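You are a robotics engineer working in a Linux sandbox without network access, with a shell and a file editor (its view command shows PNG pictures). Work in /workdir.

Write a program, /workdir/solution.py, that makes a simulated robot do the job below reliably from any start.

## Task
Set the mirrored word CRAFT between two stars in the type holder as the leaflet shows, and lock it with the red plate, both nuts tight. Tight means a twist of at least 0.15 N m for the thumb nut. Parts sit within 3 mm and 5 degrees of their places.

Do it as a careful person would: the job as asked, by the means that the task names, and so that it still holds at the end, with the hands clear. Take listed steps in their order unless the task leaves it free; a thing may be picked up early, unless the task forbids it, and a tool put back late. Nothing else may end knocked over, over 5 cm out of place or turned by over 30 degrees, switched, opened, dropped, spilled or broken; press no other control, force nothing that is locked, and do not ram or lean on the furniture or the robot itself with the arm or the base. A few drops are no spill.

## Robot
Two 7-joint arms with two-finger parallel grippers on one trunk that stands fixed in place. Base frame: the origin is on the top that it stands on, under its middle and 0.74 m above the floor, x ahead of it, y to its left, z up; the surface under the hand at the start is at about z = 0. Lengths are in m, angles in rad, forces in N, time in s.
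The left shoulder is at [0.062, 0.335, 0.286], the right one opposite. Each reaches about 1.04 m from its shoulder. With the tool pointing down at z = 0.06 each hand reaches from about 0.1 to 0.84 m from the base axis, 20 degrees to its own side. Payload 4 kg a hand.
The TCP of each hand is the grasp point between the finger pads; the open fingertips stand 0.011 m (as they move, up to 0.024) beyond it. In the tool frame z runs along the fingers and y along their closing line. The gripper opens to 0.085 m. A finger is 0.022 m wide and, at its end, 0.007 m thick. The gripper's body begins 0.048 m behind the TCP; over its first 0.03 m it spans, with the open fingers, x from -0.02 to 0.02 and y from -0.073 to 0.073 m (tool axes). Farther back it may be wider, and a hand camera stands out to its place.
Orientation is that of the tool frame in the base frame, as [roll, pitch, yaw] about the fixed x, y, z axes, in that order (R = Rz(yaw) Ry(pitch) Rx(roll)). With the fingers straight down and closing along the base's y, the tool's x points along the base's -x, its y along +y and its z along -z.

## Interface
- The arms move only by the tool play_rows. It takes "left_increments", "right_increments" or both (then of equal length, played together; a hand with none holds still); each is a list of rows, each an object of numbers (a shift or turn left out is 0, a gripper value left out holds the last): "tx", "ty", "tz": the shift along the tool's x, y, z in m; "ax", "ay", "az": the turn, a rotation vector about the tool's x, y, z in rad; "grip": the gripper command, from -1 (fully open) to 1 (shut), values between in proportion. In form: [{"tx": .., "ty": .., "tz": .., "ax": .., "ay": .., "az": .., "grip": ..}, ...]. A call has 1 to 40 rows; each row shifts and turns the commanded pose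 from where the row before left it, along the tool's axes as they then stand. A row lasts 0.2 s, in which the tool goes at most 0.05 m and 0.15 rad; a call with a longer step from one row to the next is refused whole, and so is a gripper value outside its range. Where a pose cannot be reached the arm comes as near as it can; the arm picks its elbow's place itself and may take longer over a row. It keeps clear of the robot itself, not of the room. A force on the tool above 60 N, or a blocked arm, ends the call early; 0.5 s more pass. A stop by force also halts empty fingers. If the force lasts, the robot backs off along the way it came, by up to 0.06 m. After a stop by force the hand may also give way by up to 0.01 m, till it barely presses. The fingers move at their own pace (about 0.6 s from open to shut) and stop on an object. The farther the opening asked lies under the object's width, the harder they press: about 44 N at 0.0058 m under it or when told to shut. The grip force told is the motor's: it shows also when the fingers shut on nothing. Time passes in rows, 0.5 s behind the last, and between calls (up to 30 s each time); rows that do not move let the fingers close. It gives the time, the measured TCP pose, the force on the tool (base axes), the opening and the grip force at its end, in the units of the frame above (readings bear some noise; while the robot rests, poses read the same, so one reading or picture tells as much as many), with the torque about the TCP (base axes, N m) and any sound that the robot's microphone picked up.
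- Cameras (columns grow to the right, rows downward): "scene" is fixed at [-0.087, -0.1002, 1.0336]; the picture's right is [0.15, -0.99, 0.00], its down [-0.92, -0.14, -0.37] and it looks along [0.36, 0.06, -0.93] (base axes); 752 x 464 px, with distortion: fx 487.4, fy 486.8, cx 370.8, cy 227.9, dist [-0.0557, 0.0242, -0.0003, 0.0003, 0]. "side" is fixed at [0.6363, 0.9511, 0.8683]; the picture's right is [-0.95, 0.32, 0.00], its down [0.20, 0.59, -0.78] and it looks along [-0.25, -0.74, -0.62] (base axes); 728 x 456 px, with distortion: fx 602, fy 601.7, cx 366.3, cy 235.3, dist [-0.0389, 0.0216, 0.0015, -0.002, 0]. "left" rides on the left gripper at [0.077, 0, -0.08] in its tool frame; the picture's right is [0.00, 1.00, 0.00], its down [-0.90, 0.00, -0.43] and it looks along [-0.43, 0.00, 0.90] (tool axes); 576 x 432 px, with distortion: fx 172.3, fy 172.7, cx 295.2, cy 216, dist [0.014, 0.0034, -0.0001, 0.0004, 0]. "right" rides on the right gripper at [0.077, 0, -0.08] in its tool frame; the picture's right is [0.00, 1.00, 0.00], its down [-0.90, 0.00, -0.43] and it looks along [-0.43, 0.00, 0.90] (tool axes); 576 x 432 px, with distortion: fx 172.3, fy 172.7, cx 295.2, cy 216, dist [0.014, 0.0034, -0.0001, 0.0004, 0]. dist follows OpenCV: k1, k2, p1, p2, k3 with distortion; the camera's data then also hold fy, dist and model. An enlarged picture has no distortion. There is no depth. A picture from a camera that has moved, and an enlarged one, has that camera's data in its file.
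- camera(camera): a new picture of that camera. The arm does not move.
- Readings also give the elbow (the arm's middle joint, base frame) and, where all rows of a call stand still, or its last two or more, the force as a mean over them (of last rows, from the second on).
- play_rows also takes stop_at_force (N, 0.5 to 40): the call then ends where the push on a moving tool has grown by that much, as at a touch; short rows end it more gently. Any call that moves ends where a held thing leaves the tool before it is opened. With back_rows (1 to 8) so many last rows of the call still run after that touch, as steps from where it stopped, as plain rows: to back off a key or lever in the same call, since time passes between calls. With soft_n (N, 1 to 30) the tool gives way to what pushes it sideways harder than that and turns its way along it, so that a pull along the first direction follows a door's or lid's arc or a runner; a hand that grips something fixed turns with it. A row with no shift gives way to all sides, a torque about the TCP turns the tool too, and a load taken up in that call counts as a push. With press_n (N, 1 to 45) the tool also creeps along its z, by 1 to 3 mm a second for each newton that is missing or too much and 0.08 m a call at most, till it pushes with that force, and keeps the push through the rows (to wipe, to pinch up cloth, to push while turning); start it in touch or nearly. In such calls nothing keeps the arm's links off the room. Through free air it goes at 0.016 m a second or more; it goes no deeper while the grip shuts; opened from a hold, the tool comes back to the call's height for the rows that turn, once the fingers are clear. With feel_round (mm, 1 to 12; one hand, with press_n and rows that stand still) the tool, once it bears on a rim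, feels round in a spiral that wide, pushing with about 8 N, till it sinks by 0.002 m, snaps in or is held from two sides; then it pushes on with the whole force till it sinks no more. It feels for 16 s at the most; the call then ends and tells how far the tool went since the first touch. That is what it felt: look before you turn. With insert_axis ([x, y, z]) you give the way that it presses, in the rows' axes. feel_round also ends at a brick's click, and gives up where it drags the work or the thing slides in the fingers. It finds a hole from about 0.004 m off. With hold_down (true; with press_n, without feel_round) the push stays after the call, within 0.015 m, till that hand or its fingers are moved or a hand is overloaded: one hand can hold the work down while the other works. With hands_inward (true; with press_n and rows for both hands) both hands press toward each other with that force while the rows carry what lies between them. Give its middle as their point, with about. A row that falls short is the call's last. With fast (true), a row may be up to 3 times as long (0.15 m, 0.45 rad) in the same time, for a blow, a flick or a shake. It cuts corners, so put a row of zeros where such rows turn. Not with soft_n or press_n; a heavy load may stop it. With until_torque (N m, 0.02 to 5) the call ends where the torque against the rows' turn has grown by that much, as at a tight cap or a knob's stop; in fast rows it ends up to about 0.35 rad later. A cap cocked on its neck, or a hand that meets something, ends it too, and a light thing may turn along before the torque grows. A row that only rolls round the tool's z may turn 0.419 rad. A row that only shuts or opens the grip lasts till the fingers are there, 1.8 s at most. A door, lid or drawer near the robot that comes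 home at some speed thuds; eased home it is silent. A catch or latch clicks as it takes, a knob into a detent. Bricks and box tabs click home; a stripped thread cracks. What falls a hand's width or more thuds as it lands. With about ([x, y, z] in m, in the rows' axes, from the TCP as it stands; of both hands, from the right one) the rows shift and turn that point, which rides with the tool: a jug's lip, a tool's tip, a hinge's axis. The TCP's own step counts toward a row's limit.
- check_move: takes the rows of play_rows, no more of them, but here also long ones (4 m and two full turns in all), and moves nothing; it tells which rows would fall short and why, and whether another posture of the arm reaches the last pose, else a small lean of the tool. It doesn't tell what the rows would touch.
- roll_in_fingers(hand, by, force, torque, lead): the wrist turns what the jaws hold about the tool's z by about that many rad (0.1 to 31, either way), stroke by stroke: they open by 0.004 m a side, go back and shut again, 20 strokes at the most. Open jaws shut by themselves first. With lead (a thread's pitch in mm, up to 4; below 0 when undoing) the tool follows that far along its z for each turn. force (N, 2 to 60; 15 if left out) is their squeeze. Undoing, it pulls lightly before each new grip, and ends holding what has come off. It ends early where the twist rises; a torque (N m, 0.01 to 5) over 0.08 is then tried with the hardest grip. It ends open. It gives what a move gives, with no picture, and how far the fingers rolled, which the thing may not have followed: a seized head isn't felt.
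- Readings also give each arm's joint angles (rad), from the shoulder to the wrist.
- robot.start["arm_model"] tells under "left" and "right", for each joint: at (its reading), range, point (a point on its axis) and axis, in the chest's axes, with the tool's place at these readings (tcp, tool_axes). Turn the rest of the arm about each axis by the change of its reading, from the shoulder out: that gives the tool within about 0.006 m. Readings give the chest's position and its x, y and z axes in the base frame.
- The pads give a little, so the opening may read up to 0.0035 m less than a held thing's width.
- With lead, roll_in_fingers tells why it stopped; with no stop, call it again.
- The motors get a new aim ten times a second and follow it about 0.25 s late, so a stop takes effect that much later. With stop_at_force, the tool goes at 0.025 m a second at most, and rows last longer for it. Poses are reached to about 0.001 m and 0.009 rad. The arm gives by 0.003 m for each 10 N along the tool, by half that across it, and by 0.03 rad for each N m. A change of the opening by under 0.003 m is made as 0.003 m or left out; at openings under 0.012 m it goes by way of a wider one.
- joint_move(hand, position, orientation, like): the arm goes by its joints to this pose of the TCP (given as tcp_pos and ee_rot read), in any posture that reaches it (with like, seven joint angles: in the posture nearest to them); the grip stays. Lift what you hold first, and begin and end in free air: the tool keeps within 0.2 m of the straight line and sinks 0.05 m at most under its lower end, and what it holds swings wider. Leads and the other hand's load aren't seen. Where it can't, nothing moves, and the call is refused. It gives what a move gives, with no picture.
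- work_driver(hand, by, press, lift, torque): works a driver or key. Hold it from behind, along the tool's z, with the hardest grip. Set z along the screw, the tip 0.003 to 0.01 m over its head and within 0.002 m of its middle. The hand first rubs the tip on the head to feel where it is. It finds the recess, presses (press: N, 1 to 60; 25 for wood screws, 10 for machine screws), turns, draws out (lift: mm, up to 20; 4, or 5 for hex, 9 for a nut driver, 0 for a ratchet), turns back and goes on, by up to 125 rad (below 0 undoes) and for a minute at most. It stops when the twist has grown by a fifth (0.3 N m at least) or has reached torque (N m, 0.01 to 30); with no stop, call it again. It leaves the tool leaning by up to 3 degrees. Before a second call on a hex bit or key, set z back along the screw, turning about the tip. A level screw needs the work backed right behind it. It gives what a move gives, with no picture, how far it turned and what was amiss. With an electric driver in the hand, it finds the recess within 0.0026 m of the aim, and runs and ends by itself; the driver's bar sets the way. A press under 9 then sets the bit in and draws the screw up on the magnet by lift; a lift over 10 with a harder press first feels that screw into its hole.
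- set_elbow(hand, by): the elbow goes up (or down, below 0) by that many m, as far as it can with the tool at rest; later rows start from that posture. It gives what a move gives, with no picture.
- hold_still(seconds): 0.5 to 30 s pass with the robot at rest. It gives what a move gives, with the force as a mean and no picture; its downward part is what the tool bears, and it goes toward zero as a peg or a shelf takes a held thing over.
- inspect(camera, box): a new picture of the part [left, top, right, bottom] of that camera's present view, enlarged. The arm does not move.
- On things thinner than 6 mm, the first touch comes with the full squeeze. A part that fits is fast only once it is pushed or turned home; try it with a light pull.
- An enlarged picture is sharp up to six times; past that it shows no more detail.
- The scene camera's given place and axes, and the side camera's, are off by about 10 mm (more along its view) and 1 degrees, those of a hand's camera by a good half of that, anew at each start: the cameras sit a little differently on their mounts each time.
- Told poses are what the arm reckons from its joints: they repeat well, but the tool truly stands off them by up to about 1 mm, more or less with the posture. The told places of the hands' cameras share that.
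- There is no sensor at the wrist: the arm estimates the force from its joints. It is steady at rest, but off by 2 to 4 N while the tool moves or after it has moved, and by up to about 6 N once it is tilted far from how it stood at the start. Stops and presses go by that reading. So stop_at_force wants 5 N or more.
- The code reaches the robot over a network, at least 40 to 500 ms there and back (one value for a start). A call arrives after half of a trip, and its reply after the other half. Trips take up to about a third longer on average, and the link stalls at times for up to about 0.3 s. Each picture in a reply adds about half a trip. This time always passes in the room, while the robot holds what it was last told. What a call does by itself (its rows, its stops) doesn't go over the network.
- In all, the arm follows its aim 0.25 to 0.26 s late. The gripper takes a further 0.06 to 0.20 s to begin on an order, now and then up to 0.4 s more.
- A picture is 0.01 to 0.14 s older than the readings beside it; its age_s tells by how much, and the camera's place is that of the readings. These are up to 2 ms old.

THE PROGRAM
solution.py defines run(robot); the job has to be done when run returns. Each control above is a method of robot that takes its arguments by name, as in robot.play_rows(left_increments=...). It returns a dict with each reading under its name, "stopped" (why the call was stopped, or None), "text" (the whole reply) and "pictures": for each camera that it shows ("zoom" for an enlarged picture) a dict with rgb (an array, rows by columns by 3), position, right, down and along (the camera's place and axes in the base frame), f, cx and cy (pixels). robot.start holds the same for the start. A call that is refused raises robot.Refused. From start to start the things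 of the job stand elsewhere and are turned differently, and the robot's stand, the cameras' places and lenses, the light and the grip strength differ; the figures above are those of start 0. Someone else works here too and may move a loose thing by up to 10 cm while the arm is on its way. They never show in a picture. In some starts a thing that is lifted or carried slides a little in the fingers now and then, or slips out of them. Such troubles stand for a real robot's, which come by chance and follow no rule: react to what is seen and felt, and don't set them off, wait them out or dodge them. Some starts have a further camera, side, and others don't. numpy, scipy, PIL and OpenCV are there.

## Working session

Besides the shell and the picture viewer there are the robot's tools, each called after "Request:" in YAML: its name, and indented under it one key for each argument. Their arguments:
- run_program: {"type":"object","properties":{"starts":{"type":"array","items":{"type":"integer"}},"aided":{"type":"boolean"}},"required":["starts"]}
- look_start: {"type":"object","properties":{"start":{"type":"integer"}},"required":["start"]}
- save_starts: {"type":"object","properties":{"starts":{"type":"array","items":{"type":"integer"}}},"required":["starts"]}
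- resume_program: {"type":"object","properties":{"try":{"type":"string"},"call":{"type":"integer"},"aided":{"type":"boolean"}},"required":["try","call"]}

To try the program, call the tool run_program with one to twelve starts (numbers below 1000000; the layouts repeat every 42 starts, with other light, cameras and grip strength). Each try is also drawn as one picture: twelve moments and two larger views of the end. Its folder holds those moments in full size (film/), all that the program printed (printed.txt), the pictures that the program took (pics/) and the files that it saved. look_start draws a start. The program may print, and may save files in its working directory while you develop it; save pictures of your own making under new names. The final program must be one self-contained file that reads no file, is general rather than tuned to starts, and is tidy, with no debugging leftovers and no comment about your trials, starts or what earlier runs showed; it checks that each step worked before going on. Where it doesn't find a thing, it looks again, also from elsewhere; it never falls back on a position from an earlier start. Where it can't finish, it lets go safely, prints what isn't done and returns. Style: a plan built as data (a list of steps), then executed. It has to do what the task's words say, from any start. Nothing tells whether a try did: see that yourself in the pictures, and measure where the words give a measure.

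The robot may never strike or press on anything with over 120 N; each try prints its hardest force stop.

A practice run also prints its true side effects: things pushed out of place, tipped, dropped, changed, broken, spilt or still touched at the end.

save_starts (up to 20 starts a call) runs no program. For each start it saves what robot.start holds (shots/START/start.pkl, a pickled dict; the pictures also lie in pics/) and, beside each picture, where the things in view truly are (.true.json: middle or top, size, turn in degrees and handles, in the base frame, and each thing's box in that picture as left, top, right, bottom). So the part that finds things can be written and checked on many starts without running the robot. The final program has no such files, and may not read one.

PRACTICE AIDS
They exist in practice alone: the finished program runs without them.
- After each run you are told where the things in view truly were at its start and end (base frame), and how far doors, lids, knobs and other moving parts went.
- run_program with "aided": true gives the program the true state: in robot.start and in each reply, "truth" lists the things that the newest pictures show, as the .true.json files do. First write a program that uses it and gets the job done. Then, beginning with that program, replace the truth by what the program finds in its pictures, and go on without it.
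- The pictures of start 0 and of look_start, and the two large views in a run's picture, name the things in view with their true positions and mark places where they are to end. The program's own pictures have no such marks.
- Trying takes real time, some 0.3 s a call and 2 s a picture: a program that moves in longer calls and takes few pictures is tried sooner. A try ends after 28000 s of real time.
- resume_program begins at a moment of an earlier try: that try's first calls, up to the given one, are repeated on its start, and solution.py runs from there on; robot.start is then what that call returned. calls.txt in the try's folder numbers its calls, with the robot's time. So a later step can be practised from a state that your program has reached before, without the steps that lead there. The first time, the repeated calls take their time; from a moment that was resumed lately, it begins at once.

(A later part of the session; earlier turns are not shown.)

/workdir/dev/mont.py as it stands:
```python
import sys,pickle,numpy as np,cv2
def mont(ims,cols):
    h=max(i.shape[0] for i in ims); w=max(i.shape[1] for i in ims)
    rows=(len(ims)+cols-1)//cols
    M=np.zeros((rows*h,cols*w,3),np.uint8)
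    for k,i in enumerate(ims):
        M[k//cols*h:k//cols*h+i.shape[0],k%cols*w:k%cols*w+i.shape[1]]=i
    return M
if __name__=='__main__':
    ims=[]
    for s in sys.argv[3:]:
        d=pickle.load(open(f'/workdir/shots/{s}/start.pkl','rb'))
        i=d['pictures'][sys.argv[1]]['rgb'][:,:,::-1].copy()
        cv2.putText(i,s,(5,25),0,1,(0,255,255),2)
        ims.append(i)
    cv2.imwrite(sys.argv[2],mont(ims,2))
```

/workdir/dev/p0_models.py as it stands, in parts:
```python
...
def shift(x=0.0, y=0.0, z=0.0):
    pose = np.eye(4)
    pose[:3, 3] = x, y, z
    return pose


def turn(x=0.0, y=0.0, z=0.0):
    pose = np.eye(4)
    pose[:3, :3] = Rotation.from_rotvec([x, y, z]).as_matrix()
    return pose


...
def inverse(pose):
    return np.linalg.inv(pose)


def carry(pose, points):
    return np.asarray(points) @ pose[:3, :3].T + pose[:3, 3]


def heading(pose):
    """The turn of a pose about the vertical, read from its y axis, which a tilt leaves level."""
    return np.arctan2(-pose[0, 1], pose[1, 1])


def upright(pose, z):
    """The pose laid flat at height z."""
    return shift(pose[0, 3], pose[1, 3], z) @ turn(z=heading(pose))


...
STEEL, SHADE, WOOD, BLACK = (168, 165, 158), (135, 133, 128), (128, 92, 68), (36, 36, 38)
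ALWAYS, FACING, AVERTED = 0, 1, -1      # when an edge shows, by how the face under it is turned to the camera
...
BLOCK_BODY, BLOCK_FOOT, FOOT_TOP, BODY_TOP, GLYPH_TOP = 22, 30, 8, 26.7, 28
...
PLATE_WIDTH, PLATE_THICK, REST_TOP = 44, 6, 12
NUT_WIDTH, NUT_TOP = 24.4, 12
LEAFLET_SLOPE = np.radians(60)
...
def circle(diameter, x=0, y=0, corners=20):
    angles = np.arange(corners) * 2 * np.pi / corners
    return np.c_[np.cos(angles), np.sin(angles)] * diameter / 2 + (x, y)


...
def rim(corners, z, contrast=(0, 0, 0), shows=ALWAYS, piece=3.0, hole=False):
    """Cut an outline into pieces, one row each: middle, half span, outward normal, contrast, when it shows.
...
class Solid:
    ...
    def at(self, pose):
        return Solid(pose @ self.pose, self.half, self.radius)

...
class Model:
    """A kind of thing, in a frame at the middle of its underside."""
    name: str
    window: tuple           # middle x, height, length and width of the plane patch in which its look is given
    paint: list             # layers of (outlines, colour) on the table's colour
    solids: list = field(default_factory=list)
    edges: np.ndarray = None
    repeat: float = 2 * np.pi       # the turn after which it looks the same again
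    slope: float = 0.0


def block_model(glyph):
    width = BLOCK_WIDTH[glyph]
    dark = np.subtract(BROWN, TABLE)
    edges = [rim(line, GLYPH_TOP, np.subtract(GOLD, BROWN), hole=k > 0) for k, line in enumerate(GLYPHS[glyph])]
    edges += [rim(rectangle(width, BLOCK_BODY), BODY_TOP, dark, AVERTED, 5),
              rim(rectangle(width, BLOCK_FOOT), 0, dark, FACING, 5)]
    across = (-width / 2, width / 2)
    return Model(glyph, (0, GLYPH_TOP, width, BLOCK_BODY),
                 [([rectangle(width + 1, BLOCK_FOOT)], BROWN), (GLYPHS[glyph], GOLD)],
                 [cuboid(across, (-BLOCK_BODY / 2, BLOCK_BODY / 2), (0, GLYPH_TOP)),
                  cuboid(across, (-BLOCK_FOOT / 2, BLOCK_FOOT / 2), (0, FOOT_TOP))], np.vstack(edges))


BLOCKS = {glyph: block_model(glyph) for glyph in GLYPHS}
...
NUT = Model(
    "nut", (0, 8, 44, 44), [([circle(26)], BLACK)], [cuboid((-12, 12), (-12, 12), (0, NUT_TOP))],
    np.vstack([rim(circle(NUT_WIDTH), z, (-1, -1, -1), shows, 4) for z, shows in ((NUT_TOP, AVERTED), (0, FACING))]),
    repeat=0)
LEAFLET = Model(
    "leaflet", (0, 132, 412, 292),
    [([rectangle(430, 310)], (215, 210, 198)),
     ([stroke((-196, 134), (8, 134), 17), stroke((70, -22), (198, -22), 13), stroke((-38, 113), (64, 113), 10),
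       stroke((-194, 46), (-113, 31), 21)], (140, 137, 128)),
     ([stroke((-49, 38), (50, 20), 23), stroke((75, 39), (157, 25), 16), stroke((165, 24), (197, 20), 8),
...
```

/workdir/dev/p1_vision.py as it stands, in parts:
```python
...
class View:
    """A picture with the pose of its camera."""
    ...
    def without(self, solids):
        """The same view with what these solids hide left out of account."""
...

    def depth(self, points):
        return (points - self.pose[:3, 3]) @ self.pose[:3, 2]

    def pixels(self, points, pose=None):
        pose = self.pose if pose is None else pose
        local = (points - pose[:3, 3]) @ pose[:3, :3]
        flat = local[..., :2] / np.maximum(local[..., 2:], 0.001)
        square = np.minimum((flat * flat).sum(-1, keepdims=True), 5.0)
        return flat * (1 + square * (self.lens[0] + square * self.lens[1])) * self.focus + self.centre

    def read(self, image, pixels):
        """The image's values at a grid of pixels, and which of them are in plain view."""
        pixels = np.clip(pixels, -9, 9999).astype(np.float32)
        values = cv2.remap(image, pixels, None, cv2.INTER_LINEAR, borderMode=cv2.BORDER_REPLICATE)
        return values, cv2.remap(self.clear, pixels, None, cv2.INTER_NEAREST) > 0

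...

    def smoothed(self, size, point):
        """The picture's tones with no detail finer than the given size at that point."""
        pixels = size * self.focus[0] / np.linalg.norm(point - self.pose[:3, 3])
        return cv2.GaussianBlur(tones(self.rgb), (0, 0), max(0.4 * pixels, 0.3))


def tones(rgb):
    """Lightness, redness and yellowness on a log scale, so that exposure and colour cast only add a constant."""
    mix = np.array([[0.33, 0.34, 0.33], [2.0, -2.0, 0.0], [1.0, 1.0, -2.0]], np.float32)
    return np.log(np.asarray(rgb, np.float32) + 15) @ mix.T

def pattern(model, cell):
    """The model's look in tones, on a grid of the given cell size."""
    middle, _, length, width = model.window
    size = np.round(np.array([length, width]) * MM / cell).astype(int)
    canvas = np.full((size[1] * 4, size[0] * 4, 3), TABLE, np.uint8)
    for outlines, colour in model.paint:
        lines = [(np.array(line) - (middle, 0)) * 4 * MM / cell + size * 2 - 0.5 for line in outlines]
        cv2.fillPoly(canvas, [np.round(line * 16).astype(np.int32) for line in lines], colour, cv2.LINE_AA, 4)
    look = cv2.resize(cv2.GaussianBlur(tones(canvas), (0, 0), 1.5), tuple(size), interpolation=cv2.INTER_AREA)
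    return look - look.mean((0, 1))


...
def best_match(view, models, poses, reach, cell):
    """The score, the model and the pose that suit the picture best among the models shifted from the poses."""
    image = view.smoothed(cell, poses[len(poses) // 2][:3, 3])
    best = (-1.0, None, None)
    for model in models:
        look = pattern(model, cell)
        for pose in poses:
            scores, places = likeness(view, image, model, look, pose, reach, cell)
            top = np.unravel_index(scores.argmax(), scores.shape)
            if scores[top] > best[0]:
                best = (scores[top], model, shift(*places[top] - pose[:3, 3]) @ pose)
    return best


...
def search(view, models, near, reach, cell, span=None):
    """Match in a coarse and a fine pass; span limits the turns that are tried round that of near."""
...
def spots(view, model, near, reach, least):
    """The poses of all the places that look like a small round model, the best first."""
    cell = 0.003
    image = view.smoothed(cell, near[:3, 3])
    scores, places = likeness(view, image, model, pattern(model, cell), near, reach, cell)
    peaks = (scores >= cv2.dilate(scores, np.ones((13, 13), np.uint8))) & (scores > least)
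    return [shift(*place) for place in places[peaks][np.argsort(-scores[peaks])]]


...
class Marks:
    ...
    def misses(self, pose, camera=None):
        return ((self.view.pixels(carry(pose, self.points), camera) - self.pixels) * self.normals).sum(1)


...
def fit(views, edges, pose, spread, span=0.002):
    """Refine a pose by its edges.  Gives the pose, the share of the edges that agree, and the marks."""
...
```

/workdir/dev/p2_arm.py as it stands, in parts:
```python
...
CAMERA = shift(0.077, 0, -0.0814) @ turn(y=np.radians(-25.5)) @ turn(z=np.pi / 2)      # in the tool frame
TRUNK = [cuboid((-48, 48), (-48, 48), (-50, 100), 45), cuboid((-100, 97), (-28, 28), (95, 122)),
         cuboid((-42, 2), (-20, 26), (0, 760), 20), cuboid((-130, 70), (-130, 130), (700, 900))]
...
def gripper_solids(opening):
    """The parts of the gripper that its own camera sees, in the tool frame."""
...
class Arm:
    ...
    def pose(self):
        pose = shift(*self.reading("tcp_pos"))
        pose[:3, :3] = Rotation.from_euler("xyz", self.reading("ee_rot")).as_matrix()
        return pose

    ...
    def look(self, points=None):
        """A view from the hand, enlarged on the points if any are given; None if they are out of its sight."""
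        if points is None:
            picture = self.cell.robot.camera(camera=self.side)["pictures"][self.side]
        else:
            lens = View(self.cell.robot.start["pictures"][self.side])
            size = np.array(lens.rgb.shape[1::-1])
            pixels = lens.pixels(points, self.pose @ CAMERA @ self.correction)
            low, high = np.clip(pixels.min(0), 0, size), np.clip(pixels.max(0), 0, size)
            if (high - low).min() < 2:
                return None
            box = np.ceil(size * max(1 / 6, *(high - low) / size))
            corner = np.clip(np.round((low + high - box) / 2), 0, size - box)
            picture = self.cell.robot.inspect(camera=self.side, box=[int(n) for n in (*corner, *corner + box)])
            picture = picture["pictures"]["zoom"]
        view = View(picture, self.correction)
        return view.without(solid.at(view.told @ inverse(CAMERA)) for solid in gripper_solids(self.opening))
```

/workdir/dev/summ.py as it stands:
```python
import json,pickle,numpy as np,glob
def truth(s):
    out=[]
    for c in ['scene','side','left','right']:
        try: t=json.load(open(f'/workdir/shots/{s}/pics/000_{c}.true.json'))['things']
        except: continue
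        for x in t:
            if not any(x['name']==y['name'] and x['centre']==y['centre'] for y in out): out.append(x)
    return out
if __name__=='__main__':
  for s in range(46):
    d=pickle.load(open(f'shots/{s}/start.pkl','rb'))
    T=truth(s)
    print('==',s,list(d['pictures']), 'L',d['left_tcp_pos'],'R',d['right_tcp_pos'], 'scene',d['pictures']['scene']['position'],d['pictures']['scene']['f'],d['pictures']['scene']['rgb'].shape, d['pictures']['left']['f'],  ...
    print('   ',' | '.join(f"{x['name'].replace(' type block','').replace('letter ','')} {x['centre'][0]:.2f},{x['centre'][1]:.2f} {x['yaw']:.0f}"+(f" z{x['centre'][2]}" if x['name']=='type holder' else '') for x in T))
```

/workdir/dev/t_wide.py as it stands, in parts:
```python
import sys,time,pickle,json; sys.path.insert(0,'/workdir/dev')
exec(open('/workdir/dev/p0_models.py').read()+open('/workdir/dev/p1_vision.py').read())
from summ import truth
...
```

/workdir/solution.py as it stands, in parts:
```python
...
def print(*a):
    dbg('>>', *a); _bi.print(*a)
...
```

View /workdir/v/a.png

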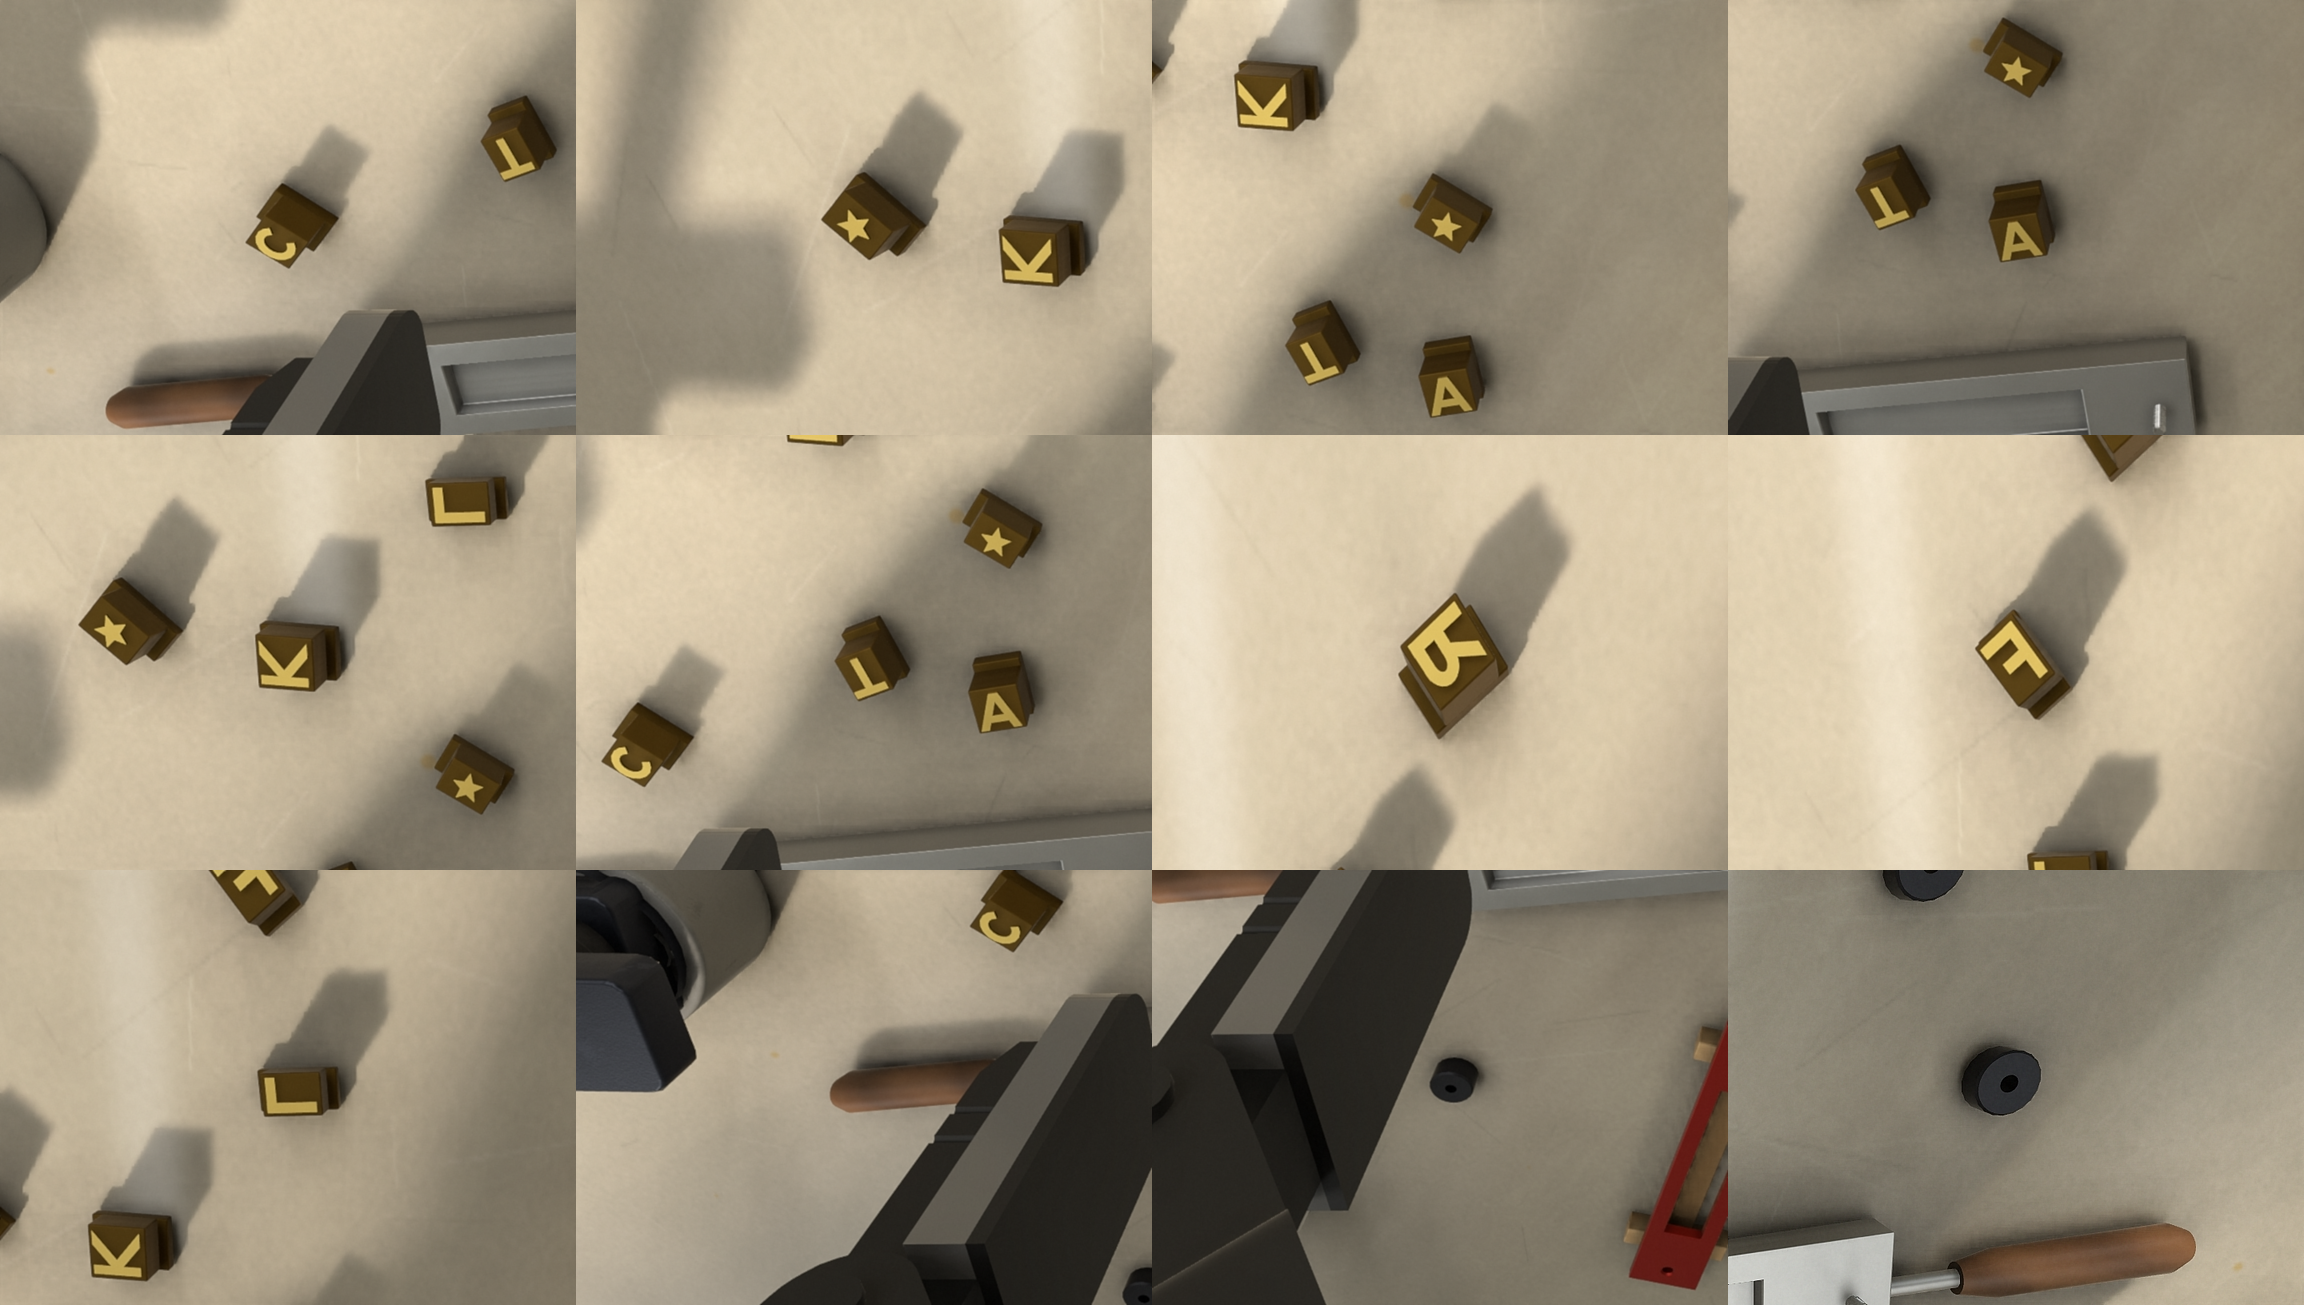

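```bash
cd /workdir; python3 - <<'E'
import sys; sys.path.insert(0,'dev')
from summ import truth
import numpy as np, collections
D=collections.defaultdict(list)
for s in range(46):
    for x in truth(s):
        n='block' if 'block' in x['name'] else x['name']
        D[n].append((*x['centre'][:2],x['yaw'],s))
for n,v in D.items():
    v=np.array(v); print(n,len(v),'x',v[:,0].min(),v[:,0].max(),'y',v[:,1].min(),v[:,1].max(),'r',np.hypot(v[:,0],v[:,1]).min().round(2),np.hypot(v[:,0],v[:,1]).max().round(2))
print(np.array(D['type holder']).round(2).tolist())
E
python3 - <<'E'
import pickle
st,log=pickle.load(open('/workdir/runs/011_start0/log.pkl','rb'))
for n,k,r in log[5:12]: print(n,{a:(b if a!='left_increments' else len(b)) for a,b in k.items()}, list(r.keys())[:8], {a:list(b.keys()) for a,b in r['pictures'].items()})
E
sed -n 1,16p /workdir/runs/011_start0/calls.txt | cut -c1-160; cat /workdir/dev/xlib.py | head -40
```

```text
type holder 46 x 0.23 0.697 y -0.194 0.094 r 0.24 0.7
block 410 x -0.036 0.867 y -0.283 0.52 r 0.1 0.88
keeper plate 46 x 0.223 0.767 y -0.333 0.142 r 0.23 0.78
thumb nut 92 x 0.076 0.925 y -0.428 0.183 r 0.08 0.93
leaflet 46 x 0.378 0.687 y -0.407 0.368 r 0.53 0.74
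plate rest 45 x 0.223 0.74 y -0.333 0.142 r 0.23 0.75
eraser 10 x 0.62 0.72 y -0.6 -0.4 r 0.78 0.94
[[0.24, -0.09, -173.0, 0.0], [0.34, 0.09, -88.0, 1.0], [0.33, -0.17, -93.0, 2.0], [0.27, 0.04, -90.0, 3.0], [0.28, -0.05, -86.0, 4.0], [0.43, -0.02, -179.0, 5.0], [0.52, 0.0, -6.0, 6.0], [0.33, -0.0, -87.0, 7.0], [0.47, -0.02, 87.0, 8.0], [0.33, -0.19, -96.0, 9.0], [0.32, -0.11, -88.0, 10.0], [0.33, -0.16, -88.0, 11.0], [0.46, -0.01, -180.0, 12.0], [0.31, 0.02, -15.0, 13.0], [0.3, 0.03, -87.0, 14.0], [0.41, -0.02, -178.0, 15.0], [0.7, 0.03, 6.0, 16.0], [0.47, 0.03, 97.0, 17.0], [0.28, 0.01, -99.0, 18.0], [0.45, -0.04, 178.0, 19.0], [0.29, 0.09, -89.0, 20.0], [0.33, -0.15, -97.0, 21.0], [0.34, -0.1, -86.0, 22.0], [0.39, -0.03, -179.0, 23.0], [0.27, -0.06, -86.0, 24.0], [0.34, -0.03, -90.0, 25.0], [0.5, -0.03, 174.0, 26.0], [0.33, -0.04, -92.0, 27.0], [0.48, -0.0, -178.0, 28.0], [0.32, -0.11, -92.0, 29.0], [0.28, -0.04, -91.0, 30.0], [0.28, 0.04, -90.0, 31.0], [0.32, 0.04, 84.0, 32.0], [0.23, -0.06, -90.0, 33.0], [0.29, -0.02, -93.0, 34.0], [0.32, -0.06, -90.0, 35.0], [0.35, -0.14, -90.0, 36.0], [0.31, -0.08, -90.0, 37.0], [0.41, -0.03, 176.0, 38.0], [0.34, -0.19, -94.0, 39.0], [0.36, -0.08, 4.0, 40.0], [0.32, 0.03, 81.0, 41.0], [0.24, -0.09, -173.0, 42.0], [0.34, 0.09, -88.0, 43.0], [0.33, -0.17, -93.0, 44.0], [0.27, 0.04, -90.0, 45.0]]
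play_rows {'left_increments': 38} ['stopped', 'text', 'time', 'left_tcp_pos', 'left_ee_rot', 'left_wrist_force', 'left_wrist_torque', 'left_grip_width'] {}
camera {'camera': 'left'} ['stopped', 'text', 'taken', 'pictures'] {'left': ['position', 'right', 'down', 'along', 'f', 'cx', 'cy', 'fy', 'dist', 'model', 'age_s']}
inspect {'camera': 'left', 'box': [161, 196, 257, 268]} ['stopped', 'text', '6.07 times; it has an f, cx and cy of its own', 'pictures'] {'zoom': ['position', 'right', 'down', 'along', 'f', 'cx', 'cy', 'age_s']}
inspect {'camera': 'left', 'box': [162, 136, 258, 208]} ['stopped', 'text', '6.06 times; it has an f, cx and cy of its own', 'pictures'] {'zoom': ['position', 'right', 'down', 'along', 'f', 'cx', 'cy', 'age_s']}
inspect {'camera': 'left', 'box': [219, 162, 315, 234]} ['stopped', 'text', '6.01 times; it has an f, cx and cy of its own', 'pictures'] {'zoom': ['position', 'right', 'down', 'along', 'f', 'cx', 'cy', 'age_s']}
inspect {'camera': 'left', 'box': [220, 188, 316, 260]} ['stopped', 'text', '6.01 times; it has an f, cx and cy of its own', 'pictures'] {'zoom': ['position', 'right', 'down', 'along', 'f', 'cx', 'cy', 'age_s']}
inspect {'camera': 'left', 'box': [190, 141, 286, 213]} ['stopped', 'text', '6.03 times; it has an f, cx and cy of its own', 'pictures'] {'zoom': ['position', 'right', 'down', 'along', 'f', 'cx', 'cy', 'age_s']}
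1 2.4 s play_rows
2 3.3 s play_rows
3 3.5 s check_move
4 7.8 s play_rows
5 8.0 s check_move
6 16.3 s play_rows
7 16.6 s camera
8 18.7 s inspect
9 19.4 s inspect
10 20.1 s inspect
11 20.9 s inspect
12 21.6 s inspect
13 22.3 s inspect
14 23.0 s inspect
15 23.8 s inspect
16 24.5 s inspect
import numpy as np, cv2, pickle
from scipy.spatial.transform import Rotation as Rot
np.set_printoptions(precision=4, suppress=True, linewidth=160)
def down(yaw,tilt=0,roll=0):
    # tool x at heading yaw
    c,s=np.cos(yaw),np.sin(yaw)
    R=np.array([[c,s,0],[s,-c,0],[0,0,-1.]])
    return R@Rot.from_euler('y',tilt).as_matrix()@Rot.from_euler('x',roll).as_matrix()
class X:
    def __init__(s,robot):
        s.r=robot; s.last=robot.start; s.log=[]; s.truth=robot.start.get('truth')
        s.cmd={h:s.pose(h) for h in('left','right')}
    def pose(s,h):
        return np.array(s.last[h+'_tcp_pos']),Rot.from_euler('xyz',s.last[h+'_ee_rot']).as_matrix()
    def rows(s,h,p,R,step=0.04,astep=0.14,frm=None):
        p0,R0=frm or s.cmd[h]
        rv=Rot.from_matrix(R0.T@R).as_rotvec()
        n=int(max(1,np.ceil(np.linalg.norm(p-p0)/step),np.ceil(np.linalg.norm(rv)/astep)))
        out=[]
        for i in range(n):
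            Ri=R0@Rot.from_rotvec(rv*i/n).as_matrix()
            t=Ri.T@(p-p0)/n
            out.append(dict(zip(('tx','ty','tz','ax','ay','az'),map(float,np.r_[t,rv/n]))))
        return out
    def play(s,h,rows,**k):
        s.last=s.r.play_rows(**{h+'_increments':rows},**k)
        if s.last.get('truth'): s.truth=s.last['truth']
        return s.last
    def move(s,h,p,R,step=0.04,astep=0.14,still=0,**k):
        p=np.array(p,float)
        r=s.play(h,s.rows(h,p,R,step,astep)+[{}]*still,**k); s.cmd[h]=(p,R)
        q,Q=s.pose(h)
        print(h,'t',r['time'],'to',p,'err mm',(q-p)*1000,'rot',Rot.from_matrix(Q@R.T).as_rotvec(),'F',r[h+'_wrist_force'],r['stopped'])
        if r['stopped']: s.cmd[h]=(q,Q); print(r['text'])
        return r
    def grip(s,h,w):
        r=s.play(h,[{'grip':float(np.clip(1-2*w/0.085,-1,1))}]); print('grip',w,r[h+'_grip_width'],r[h+'_finger_force']); return r
    def shot(s,cam,box=None,tag=''):
        r=s.r.inspect(camera=cam,box=[int(b) for b in box]) if box is not None else s.r.camera(camera=cam)
        pic=r['pictures']['zoom' if box is not None else cam]
```

```bash
cd /workdir; cat > dev/rec.py <<'E'
import pickle, glob, cv2, json, numpy as np, os, sys
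np.set_printoptions(precision=2, suppress=True, linewidth=200)
def code(parts=('p0_models','p1_vision','p2_arm','p3_cell','p4_job')):
    import types
    m=types.ModuleType('sol'); sys.modules['sol']=m
    exec(compile('\n'.join(open(f'/workdir/dev/{p}.py').read() for p in parts),'sol','exec'),m.__dict__)
    return m
def rundir(r):
    return glob.glob(f'/workdir/runs/{int(r):03d}_*')[0]
def load(r):
    d=rundir(r)
    st,log=pickle.load(open(d+'/log.pkl','rb'))
    files=sorted((f for f in glob.glob(d+'/pics/*.png') if not os.path.basename(f).startswith('000_')),key=lambda f:int(os.path.basename(f).split('_')[0]))
    out=[]; rd=dict(st); k=0
    for n,kw,rep in log:
        if not isinstance(rep,dict): continue
        if n not in('camera','inspect','check_move'): rd=dict(rd); rd.update(rep)
        for name,p in rep['pictures'].items():
            p=dict(p); p['file']=files[k]; k+=1
            out.append(dict(method=n,cam=kw['camera'],kw=kw,pic=p,readings=rd,truth=rep.get('truth')))
    return st,out
def rgb(e):
    p=e['pic']
    if 'rgb' not in p: p['rgb']=cv2.imread(p['file'])[...,::-1]
    return p
def view(m,e,corr=np.eye(4)):
    v=m.View(rgb(e),corr)
    return v.without(s.at(v.told@m.inverse(m.CAMERA)) for s in m.gripper_solids(e['readings'][e['cam']+'_grip_width']))
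def P(m,p): return '(%.1f %.1f %.1f|%.1f)' % (*(p[:3, 3] * 1000), np.degrees(m.heading(p)))
def draw(m,v,edges,pose,marks=None,k=2):
    im=cv2.resize(np.ascontiguousarray(v.rgb[...,::-1]*(0.5+0.5*v.clear[...,None])).astype(np.uint8),None,fx=k,fy=k,interpolation=cv2.INTER_CUBIC)
    f=lambda p:tuple(int(x) for x in np.round(((p+0.5)*k-0.5)*16))
    a=v.pixels(m.carry(pose,edges[:,:3]-edges[:,3:6])); b=v.pixels(m.carry(pose,edges[:,:3]+edges[:,3:6]))
    facing=((v.pose[:3,3]-m.carry(pose,edges[:,:3]))*(edges[:,6:9]@pose[:3,:3].T)).sum(1)*edges[:,12]>=0
    for p,q in zip(a[facing],b[facing]): cv2.line(im,f(np.clip(p,-999,2999)),f(np.clip(q,-999,2999)),(0,255,0),1,cv2.LINE_AA,4)
    if marks is not None:
        for p in marks.pixels: cv2.circle(im,f(p),24,(0,0,255),-1,cv2.LINE_AA,4)
    return im
E
cat > dev/t1.py <<'E'
import sys; sys.path.insert(0,'/workdir/dev')
from rec import *
from summ import truth
m=code(); st,E=load(11)
T=[t for t in truth(0) if 'block' in t['name']]
def tone(mix):
    mix=np.array(mix,np.float32)
    return lambda rgb: np.log(np.asarray(rgb,np.float32)+15)@mix.T
for name,mix,shr in (('orig',[[.33,.34,.33],[2,-2,0],[1,1,-2]],0),('orig-2',[[.33,.34,.33],[2,-2,0],[1,1,-2]],2),('half-1',[[.33,.34,.33],[1,-1,0],[.4,.4,-.8]],1),('L-1',[[.33,.34,.33],[0,0,0],[0,0,0]],1)):
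    m.tones=tone(mix)
    B=[m.replace(b,window=(0,28,b.window[2]-shr,22-shr)) for b in m.BLOCKS.values()]
    print(name)
    for e in E[1:10]:
        v=view(m,e)
        t=min(T,key=lambda t:np.linalg.norm(v.pixels(np.array([t['centre']]))[0]-(288,216)))
        near=m.shift(*t['centre'][:2])
        sc=sorted(((round(float(m.search(v,[b],near,0.02,0.001)[0]),2),b.name) for b in B),reverse=True)
        print('  ',t['name'][:9],sc[:3])
E
python3 dev/t1.py
```

```text
orig
   letter c  [(0.46, 'C'), (0.41, 'L'), (0.37, 'F')]
   star type [(0.46, 'L'), (0.45, '*'), (0.39, 'T')]
   star type [(0.58, '*'), (0.45, 'L'), (0.42, 'F')]
   letter a  [(0.57, 'A'), (0.52, 'L'), (0.51, 'F')]
   letter k  [(0.62, 'K'), (0.52, 'L'), (0.47, 'T')]
   letter t  [(0.56, 'T'), (0.47, 'L'), (0.47, 'F')]
   letter r  [(0.7, 'R'), (0.56, 'F'), (0.42, 'L')]
   letter f  [(0.71, 'F'), (0.46, 'L'), (0.35, 'K')]
   letter l  [(0.77, 'L'), (0.4, 'F'), (0.34, 'K')]
orig-2
   letter c  [(0.7, 'C'), (0.55, 'L'), (0.47, 'F')]
   star type [(0.81, '*'), (0.61, 'L'), (0.51, 'F')]
   star type [(0.86, '*'), (0.64, 'L'), (0.54, 'F')]
   letter a  [(0.81, 'A'), (0.67, 'L'), (0.57, 'F')]
   letter k  [(0.89, 'K'), (0.6, 'L'), (0.58, 'T')]
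   letter t  [(0.85, 'T'), (0.65, 'L'), (0.59, 'F')]
   letter r  [(0.84, 'R'), (0.59, 'L'), (0.51, 'F')]
   letter f  [(0.89, 'F'), (0.58, 'L'), (0.41, 'T')]
   letter l  [(0.91, 'L'), (0.49, 'F'), (0.41, 'K')]
half-1
   letter c  [(0.74, 'C'), (0.59, 'L'), (0.54, 'F')]
   star type [(0.77, '*'), (0.62, 'L'), (0.54, 'F')]
   star type [(0.89, '*'), (0.63, 'L'), (0.52, 'F')]
   letter a  [(0.84, 'A'), (0.6, 'L'), (0.56, 'F')]
   letter k  [(0.88, 'K'), (0.72, 'L'), (0.66, 'T')]
   letter t  [(0.87, 'T'), (0.66, 'L'), (0.63, 'F')]
   letter r  [(0.9, 'R'), (0.63, 'F'), (0.62, 'L')]
   letter f  [(0.92, 'F'), (0.59, 'L'), (0.56, 'T')]
   letter l  [(0.96, 'L'), (0.5, 'F'), (0.43, 'K')]
L-1
   letter c  [(0.78, 'C'), (0.64, 'L'), (0.59, 'F')]
   star type [(0.81, '*'), (0.64, 'L'), (0.57, 'F')]
   star type [(0.92, '*'), (0.68, 'L'), (0.54, 'T')]
   letter a  [(0.9, 'A'), (0.7, 'L'), (0.58, 'F')]
   letter k  [(0.91, 'K'), (0.76, 'L'), (0.71, 'T')]
   letter t  [(0.92, 'T'), (0.67, 'L'), (0.64, 'F')]
   letter r  [(0.92, 'R'), (0.67, 'L'), (0.64, 'F')]
   letter f  [(0.94, 'F'), (0.66, 'T'), (0.63, 'L')]
   letter l  [(0.97, 'L'), (0.57, 'F'), (0.44, 'K')]
```

```bash
cd /workdir; cat > dev/t2.py <<'E'
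import sys; sys.path.insert(0,'/workdir/dev')
from rec import *
from mont import mont
m=code(); st,E=load(11)
ims=[]
for i,xy in ((11,(196,-247)),(13,(156,-180)),(20,(198,214)),(25,(97,178))):
    v=view(m,E[i]); s,_,p=m.search(v,[m.NUT],m.shift(*np.array(xy)/1000),0.02,0.0015)
    q,sup,mk=m.fit([v],m.NUT.edges,p,(0.003,0.003,0.01,0.002,0.002,0))
    print(s,sup,P(m,q),mk[0].misses(q)*1000)
    im=draw(m,v,m.NUT.edges,q,mk[0],3); c=(v.pixels(q[:3,3])*3).astype(int)
    ims.append(im[max(c[1]-300,0):,max(c[0]-300,0):][:600,:600])
cv2.imwrite('v/a.png',mont(ims,4))
E
python3 dev/t2.py
```

```text
0.7427420991790207 0.3 (198.5 -246.3 1.6|0.0) [ 0.02 -1.25 -0.77 -0.92 -0.    0.62 -1.27 -0.81 -0.04 -0.02 -0.67  0.16 -1.22  0.04]
0.797508647601801 0.5 (156.8 -180.8 4.4|0.0) [-0.92  0.79 -0.8  -0.65 -0.23  0.25  0.71  0.17  0.    0.77 -0.13  1.25 -0.03 -0.22 -0.05 -0.12  0.22]
0.7057568145846824 0.08333333333333333 (198.0 214.1 0.9|-0.0) [0.]
0.6654596659537843 0.3333333333333333 (96.7 178.6 5.1|0.0) [-0.   -0.91 -0.04  1.03  0.82 -0.    0.45]
```

View /workdir/v/a.png

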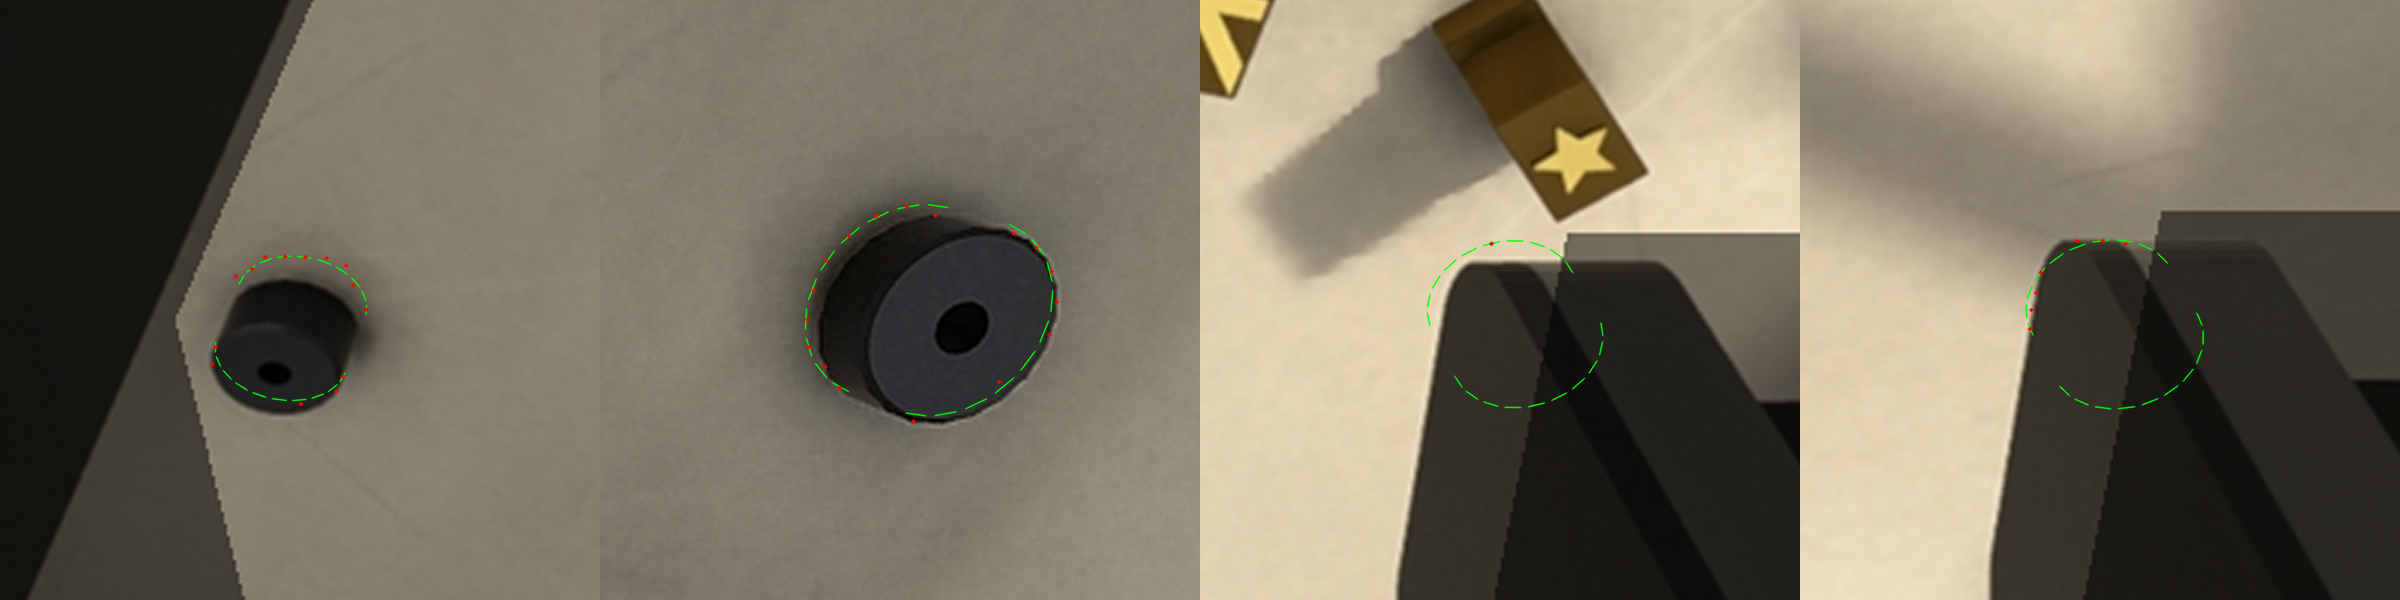

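```bash
cd /workdir; python3 - <<'E'
import re
p='dev/p0_models.py'; s=open(p).read()
s=s.replace('''    slope: float = 0.0


def block''','''    slope: float = 0.0
    colour: float = 1.0             # how much its colours count beside its lightness


def block''')
s=s.replace('''return Model(glyph, (0, GLYPH_TOP, width, BLOCK_BODY),''','''return Model(glyph, (0, GLYPH_TOP, width - 2, BLOCK_BODY - 2),''')
s=s.replace('''(0, FOOT_TOP))], np.vstack(edges))''','''(0, FOOT_TOP))], np.vstack(edges), colour=0.1)''')
s=s.replace('''"nut", (0, 8, 44, 44), [([circle(26)], BLACK)]''','''"nut", (0, 6, 44, 44), [([circle(27)], BLACK)]''')
s=s.replace('''    np.vstack([rim(circle(NUT_WIDTH), z, (-1, -1, -1), shows, 4) for z, shows in ((NUT_TOP, AVERTED), (0, FACING))]),
''','''    np.vstack([rim(circle(NUT_WIDTH), NUT_TOP, (-1, -1, -1), AVERTED, 4),
               rim(circle(NUT_WIDTH), 0, (-1, -1, -1), FACING, 4),
               rim(circle(NUT_HOLE, corners=10), NUT_TOP, (1, 1, 1), hole=True)]),
''')
s=s.replace("NUT_WIDTH, NUT_TOP = 24.4, 12","NUT_WIDTH, NUT_HOLE, NUT_TOP = 24.4, 6.6, 12")
open(p,'w').write(s)
p='dev/p1_vision.py'; s=open(p).read()
s=s.replace('''    def smoothed(self, size, point):
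        """The picture's tones with no detail finer than the given size at that point."""
        pixels = size * self.focus[0] / np.linalg.norm(point - self.pose[:3, 3])
        return cv2.GaussianBlur(tones(self.rgb), (0, 0), max(0.4 * pixels, 0.3))


def tones(rgb):
    """Lightness, redness and yellowness on a log scale, so that exposure and colour cast only add a constant."""
    mix = np.array([[0.33, 0.34, 0.33], [2.0, -2.0, 0.0], [1.0, 1.0, -2.0]], np.float32)
''','''    def smoothed(self, model, size, point):
        """The picture's tones with no detail finer than the given size at that point."""
        pixels = size * self.focus[0] / np.linalg.norm(point - self.pose[:3, 3])
        return cv2.GaussianBlur(tones(self.rgb, model.colour), (0, 0), max(0.4 * pixels, 0.3))


def tones(rgb, colour):
    """Lightness, redness and yellowness on a log scale, so that exposure and colour cast only add a constant."""
    mix = np.array([[0.33, 0.34, 0.33], [2 * colour, -2 * colour, 0], [colour, colour, -2 * colour]], np.float32)
''')
s=s.replace("cv2.GaussianBlur(tones(canvas), (0, 0), 1.5)","cv2.GaussianBlur(tones(canvas, model.colour), (0, 0), 1.5)")
s=s.replace("image = view.smoothed(cell, poses[len(poses) // 2][:3, 3])","image = view.smoothed(models[0], cell, poses[len(poses) // 2][:3, 3])")
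s=s.replace("image = view.smoothed(cell, near[:3, 3])","image = view.smoothed(model, cell, near[:3, 3])")
s=s.replace('''    def depth(self, points):''','''    def within(self, inside):
        """The same view, but only where it shows places on the table that pass the test."""
        view = copy(self)
        flat = (np.dstack(np.indices(self.clear.shape)[::-1]) - self.centre) / self.focus
        rays = np.dstack([flat, np.ones(self.clear.shape)]) @ self.pose[:3, :3].T
        view.clear = self.clear * inside(self.pose[:3, 3] + rays * self.pose[2, 3] / np.maximum(-rays[..., 2:], 0.001))
        return view

    def depth(self, points):''')
open(p,'w').write(s)
p='dev/p2_arm.py'; s=open(p).read()
s=s.replace('''        return view.without(solid.at(view.told @ inverse(CAMERA)) for solid in gripper_solids(self.opening))''','''        return view.without(replace(solid, radius=0 if self.calibrated else 0.005).at(view.told @ inverse(CAMERA))
                            for solid in gripper_solids(self.opening))''')
open(p,'w').write(s)
E
cat > dev/t2.py <<'E'
import sys; sys.path.insert(0,'/workdir/dev')
from rec import *
from mont import mont
m=code(); st,E=load(11)
ims=[]
for i,xy in ((11,(196,-247)),(13,(156,-180))):
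    v=view(m,E[i]); s,_,p=m.search(v,[m.NUT],m.shift(*np.array(xy)/1000),0.02,0.0015)
    q,sup,mk=m.fit([v],m.NUT.edges,p,(0.003,0.003,0.0005,0.002,0.002,0),0.004)
    print(s,sup,P(m,p),P(m,q),mk[0].misses(q)*1000)
    im=draw(m,v,m.NUT.edges,q,mk[0],3); c=(v.pixels(q[:3,3])*3).astype(int)
    ims.append(im[max(c[1]-300,0):,max(c[0]-300,0):][:600,:600])
true=m.shift(0.299,-0.0786)@m.turn(z=np.radians(-173))
for e in [e for e in E if e['method']=='camera'][:10]:
    v=view(m,e).without(m.TRUNK[:3]).without(s.at(m.shift(0.57,0.025)@m.turn(z=-1.54)) for s in m.LEAFLET.solids)
    v=v.within(lambda p:(p[...,0]>-0.06)&(p[...,0]<0.75)&(abs(p[...,1])<0.7))
    o=[]
    for c in (1,0.6,1.5):
        H=m.replace(m.HOLDER,colour=c)
        s,_,p=m.search(v,[H],m.upright(v.pose,0),0.55,0.005)
        s2,_,p2=m.search(v,[H],true,0.03,0.005,span=0.3)
        o.append('%.2f %s true %.2f'%(s,P(m,p),s2))
    print(o)
cv2.imwrite('v/a.png',mont(ims,4))
E
python3 dev/t2.py
```

```text
0.7591608630577583 0.4666666666666667 (197.5 -250.0 0.0|-0.0) (195.8 -253.4 -0.2|0.0) [ 0.59  0.78  0.75  0.69  0.64  0.58  0.66  0.65  0.68  0.29  0.61  0.71  0.93  0.97  0.97  0.66  0.74  0.48  0.23  0.07 -0.07 -0.07 -0.01 -0.07 -0.08 -0.09 -0.09  0.05 -0.18 -0.27]
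0.8018410497695901 0.9 (154.5 -179.2 0.0|-0.0) (152.6 -178.6 -0.3|-0.0) [ 0.02  0.14  0.27  0.43  0.44  0.49  0.36  0.24  0.13 -0.07  0.16  0.16  0.03 -0.09  0.03  0.06  0.24  0.31  0.34  0.32  0.13  0.1  -0.    0.1   0.14  0.05  0.15  0.08  0.05  0.09]
['0.57 (455.8 519.3 0.0|-118.9) true 0.48', '0.63 (452.5 518.4 0.0|-117.8) true 0.37', '0.60 (51.8 203.8 0.0|-11.5) true 0.56']
['0.79 (-77.4 -132.2 0.0|6.4) true 0.60', '0.72 (-75.7 -135.3 0.0|7.5) true 0.48', '0.83 (-75.7 -135.3 0.0|7.5) true 0.73']
['0.73 (307.6 -77.9 0.0|-173.5) true 0.72', '0.62 (312.2 -90.2 0.0|-178.0) true 0.61', '0.81 (305.1 -78.2 0.0|-173.5) true 0.81']
['0.59 (305.6 -63.9 0.0|-167.1) true 0.59', '0.49 (306.1 -56.2 0.0|-164.8) true 0.49', '0.73 (308.0 -79.5 0.0|-171.5) true 0.72']
['0.74 (303.1 -70.6 0.0|-173.7) true 0.73', '0.62 (-64.1 -159.0 0.0|20.7) true 0.62', '0.82 (302.6 -68.1 0.0|-172.6) true 0.82']
['0.78 (-79.9 -126.5 0.0|7.2) true 0.65', '0.73 (-77.5 -126.2 0.0|7.2) true 0.54', '0.82 (-79.9 -126.5 0.0|7.2) true 0.75']
['0.77 (-70.0 -131.1 0.0|9.1) true 0.69', '0.74 (-70.6 -126.1 0.0|8.0) true 0.58', '0.80 (-73.6 -124.1 0.0|6.8) true 0.79']
['0.76 (-79.9 -124.4 0.0|7.8) true 0.74', '0.72 (-78.7 -131.8 0.0|10.0) true 0.60', '0.82 (302.5 -74.8 0.0|-173.2) true 0.83']
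['0.74 (-72.7 -114.9 0.0|10.3) true 0.71', '0.70 (-71.0 -109.5 0.0|9.2) true 0.62', '0.78 (310.2 -64.5 0.0|-175.1) true 0.78']
['0.52 (-18.5 -48.3 0.0|-20.5) true 0.37', '0.58 (-50.8 -69.4 0.0|-11.5) true 0.26', '0.48 (306.2 -74.6 0.0|-169.0) true 0.49']
```

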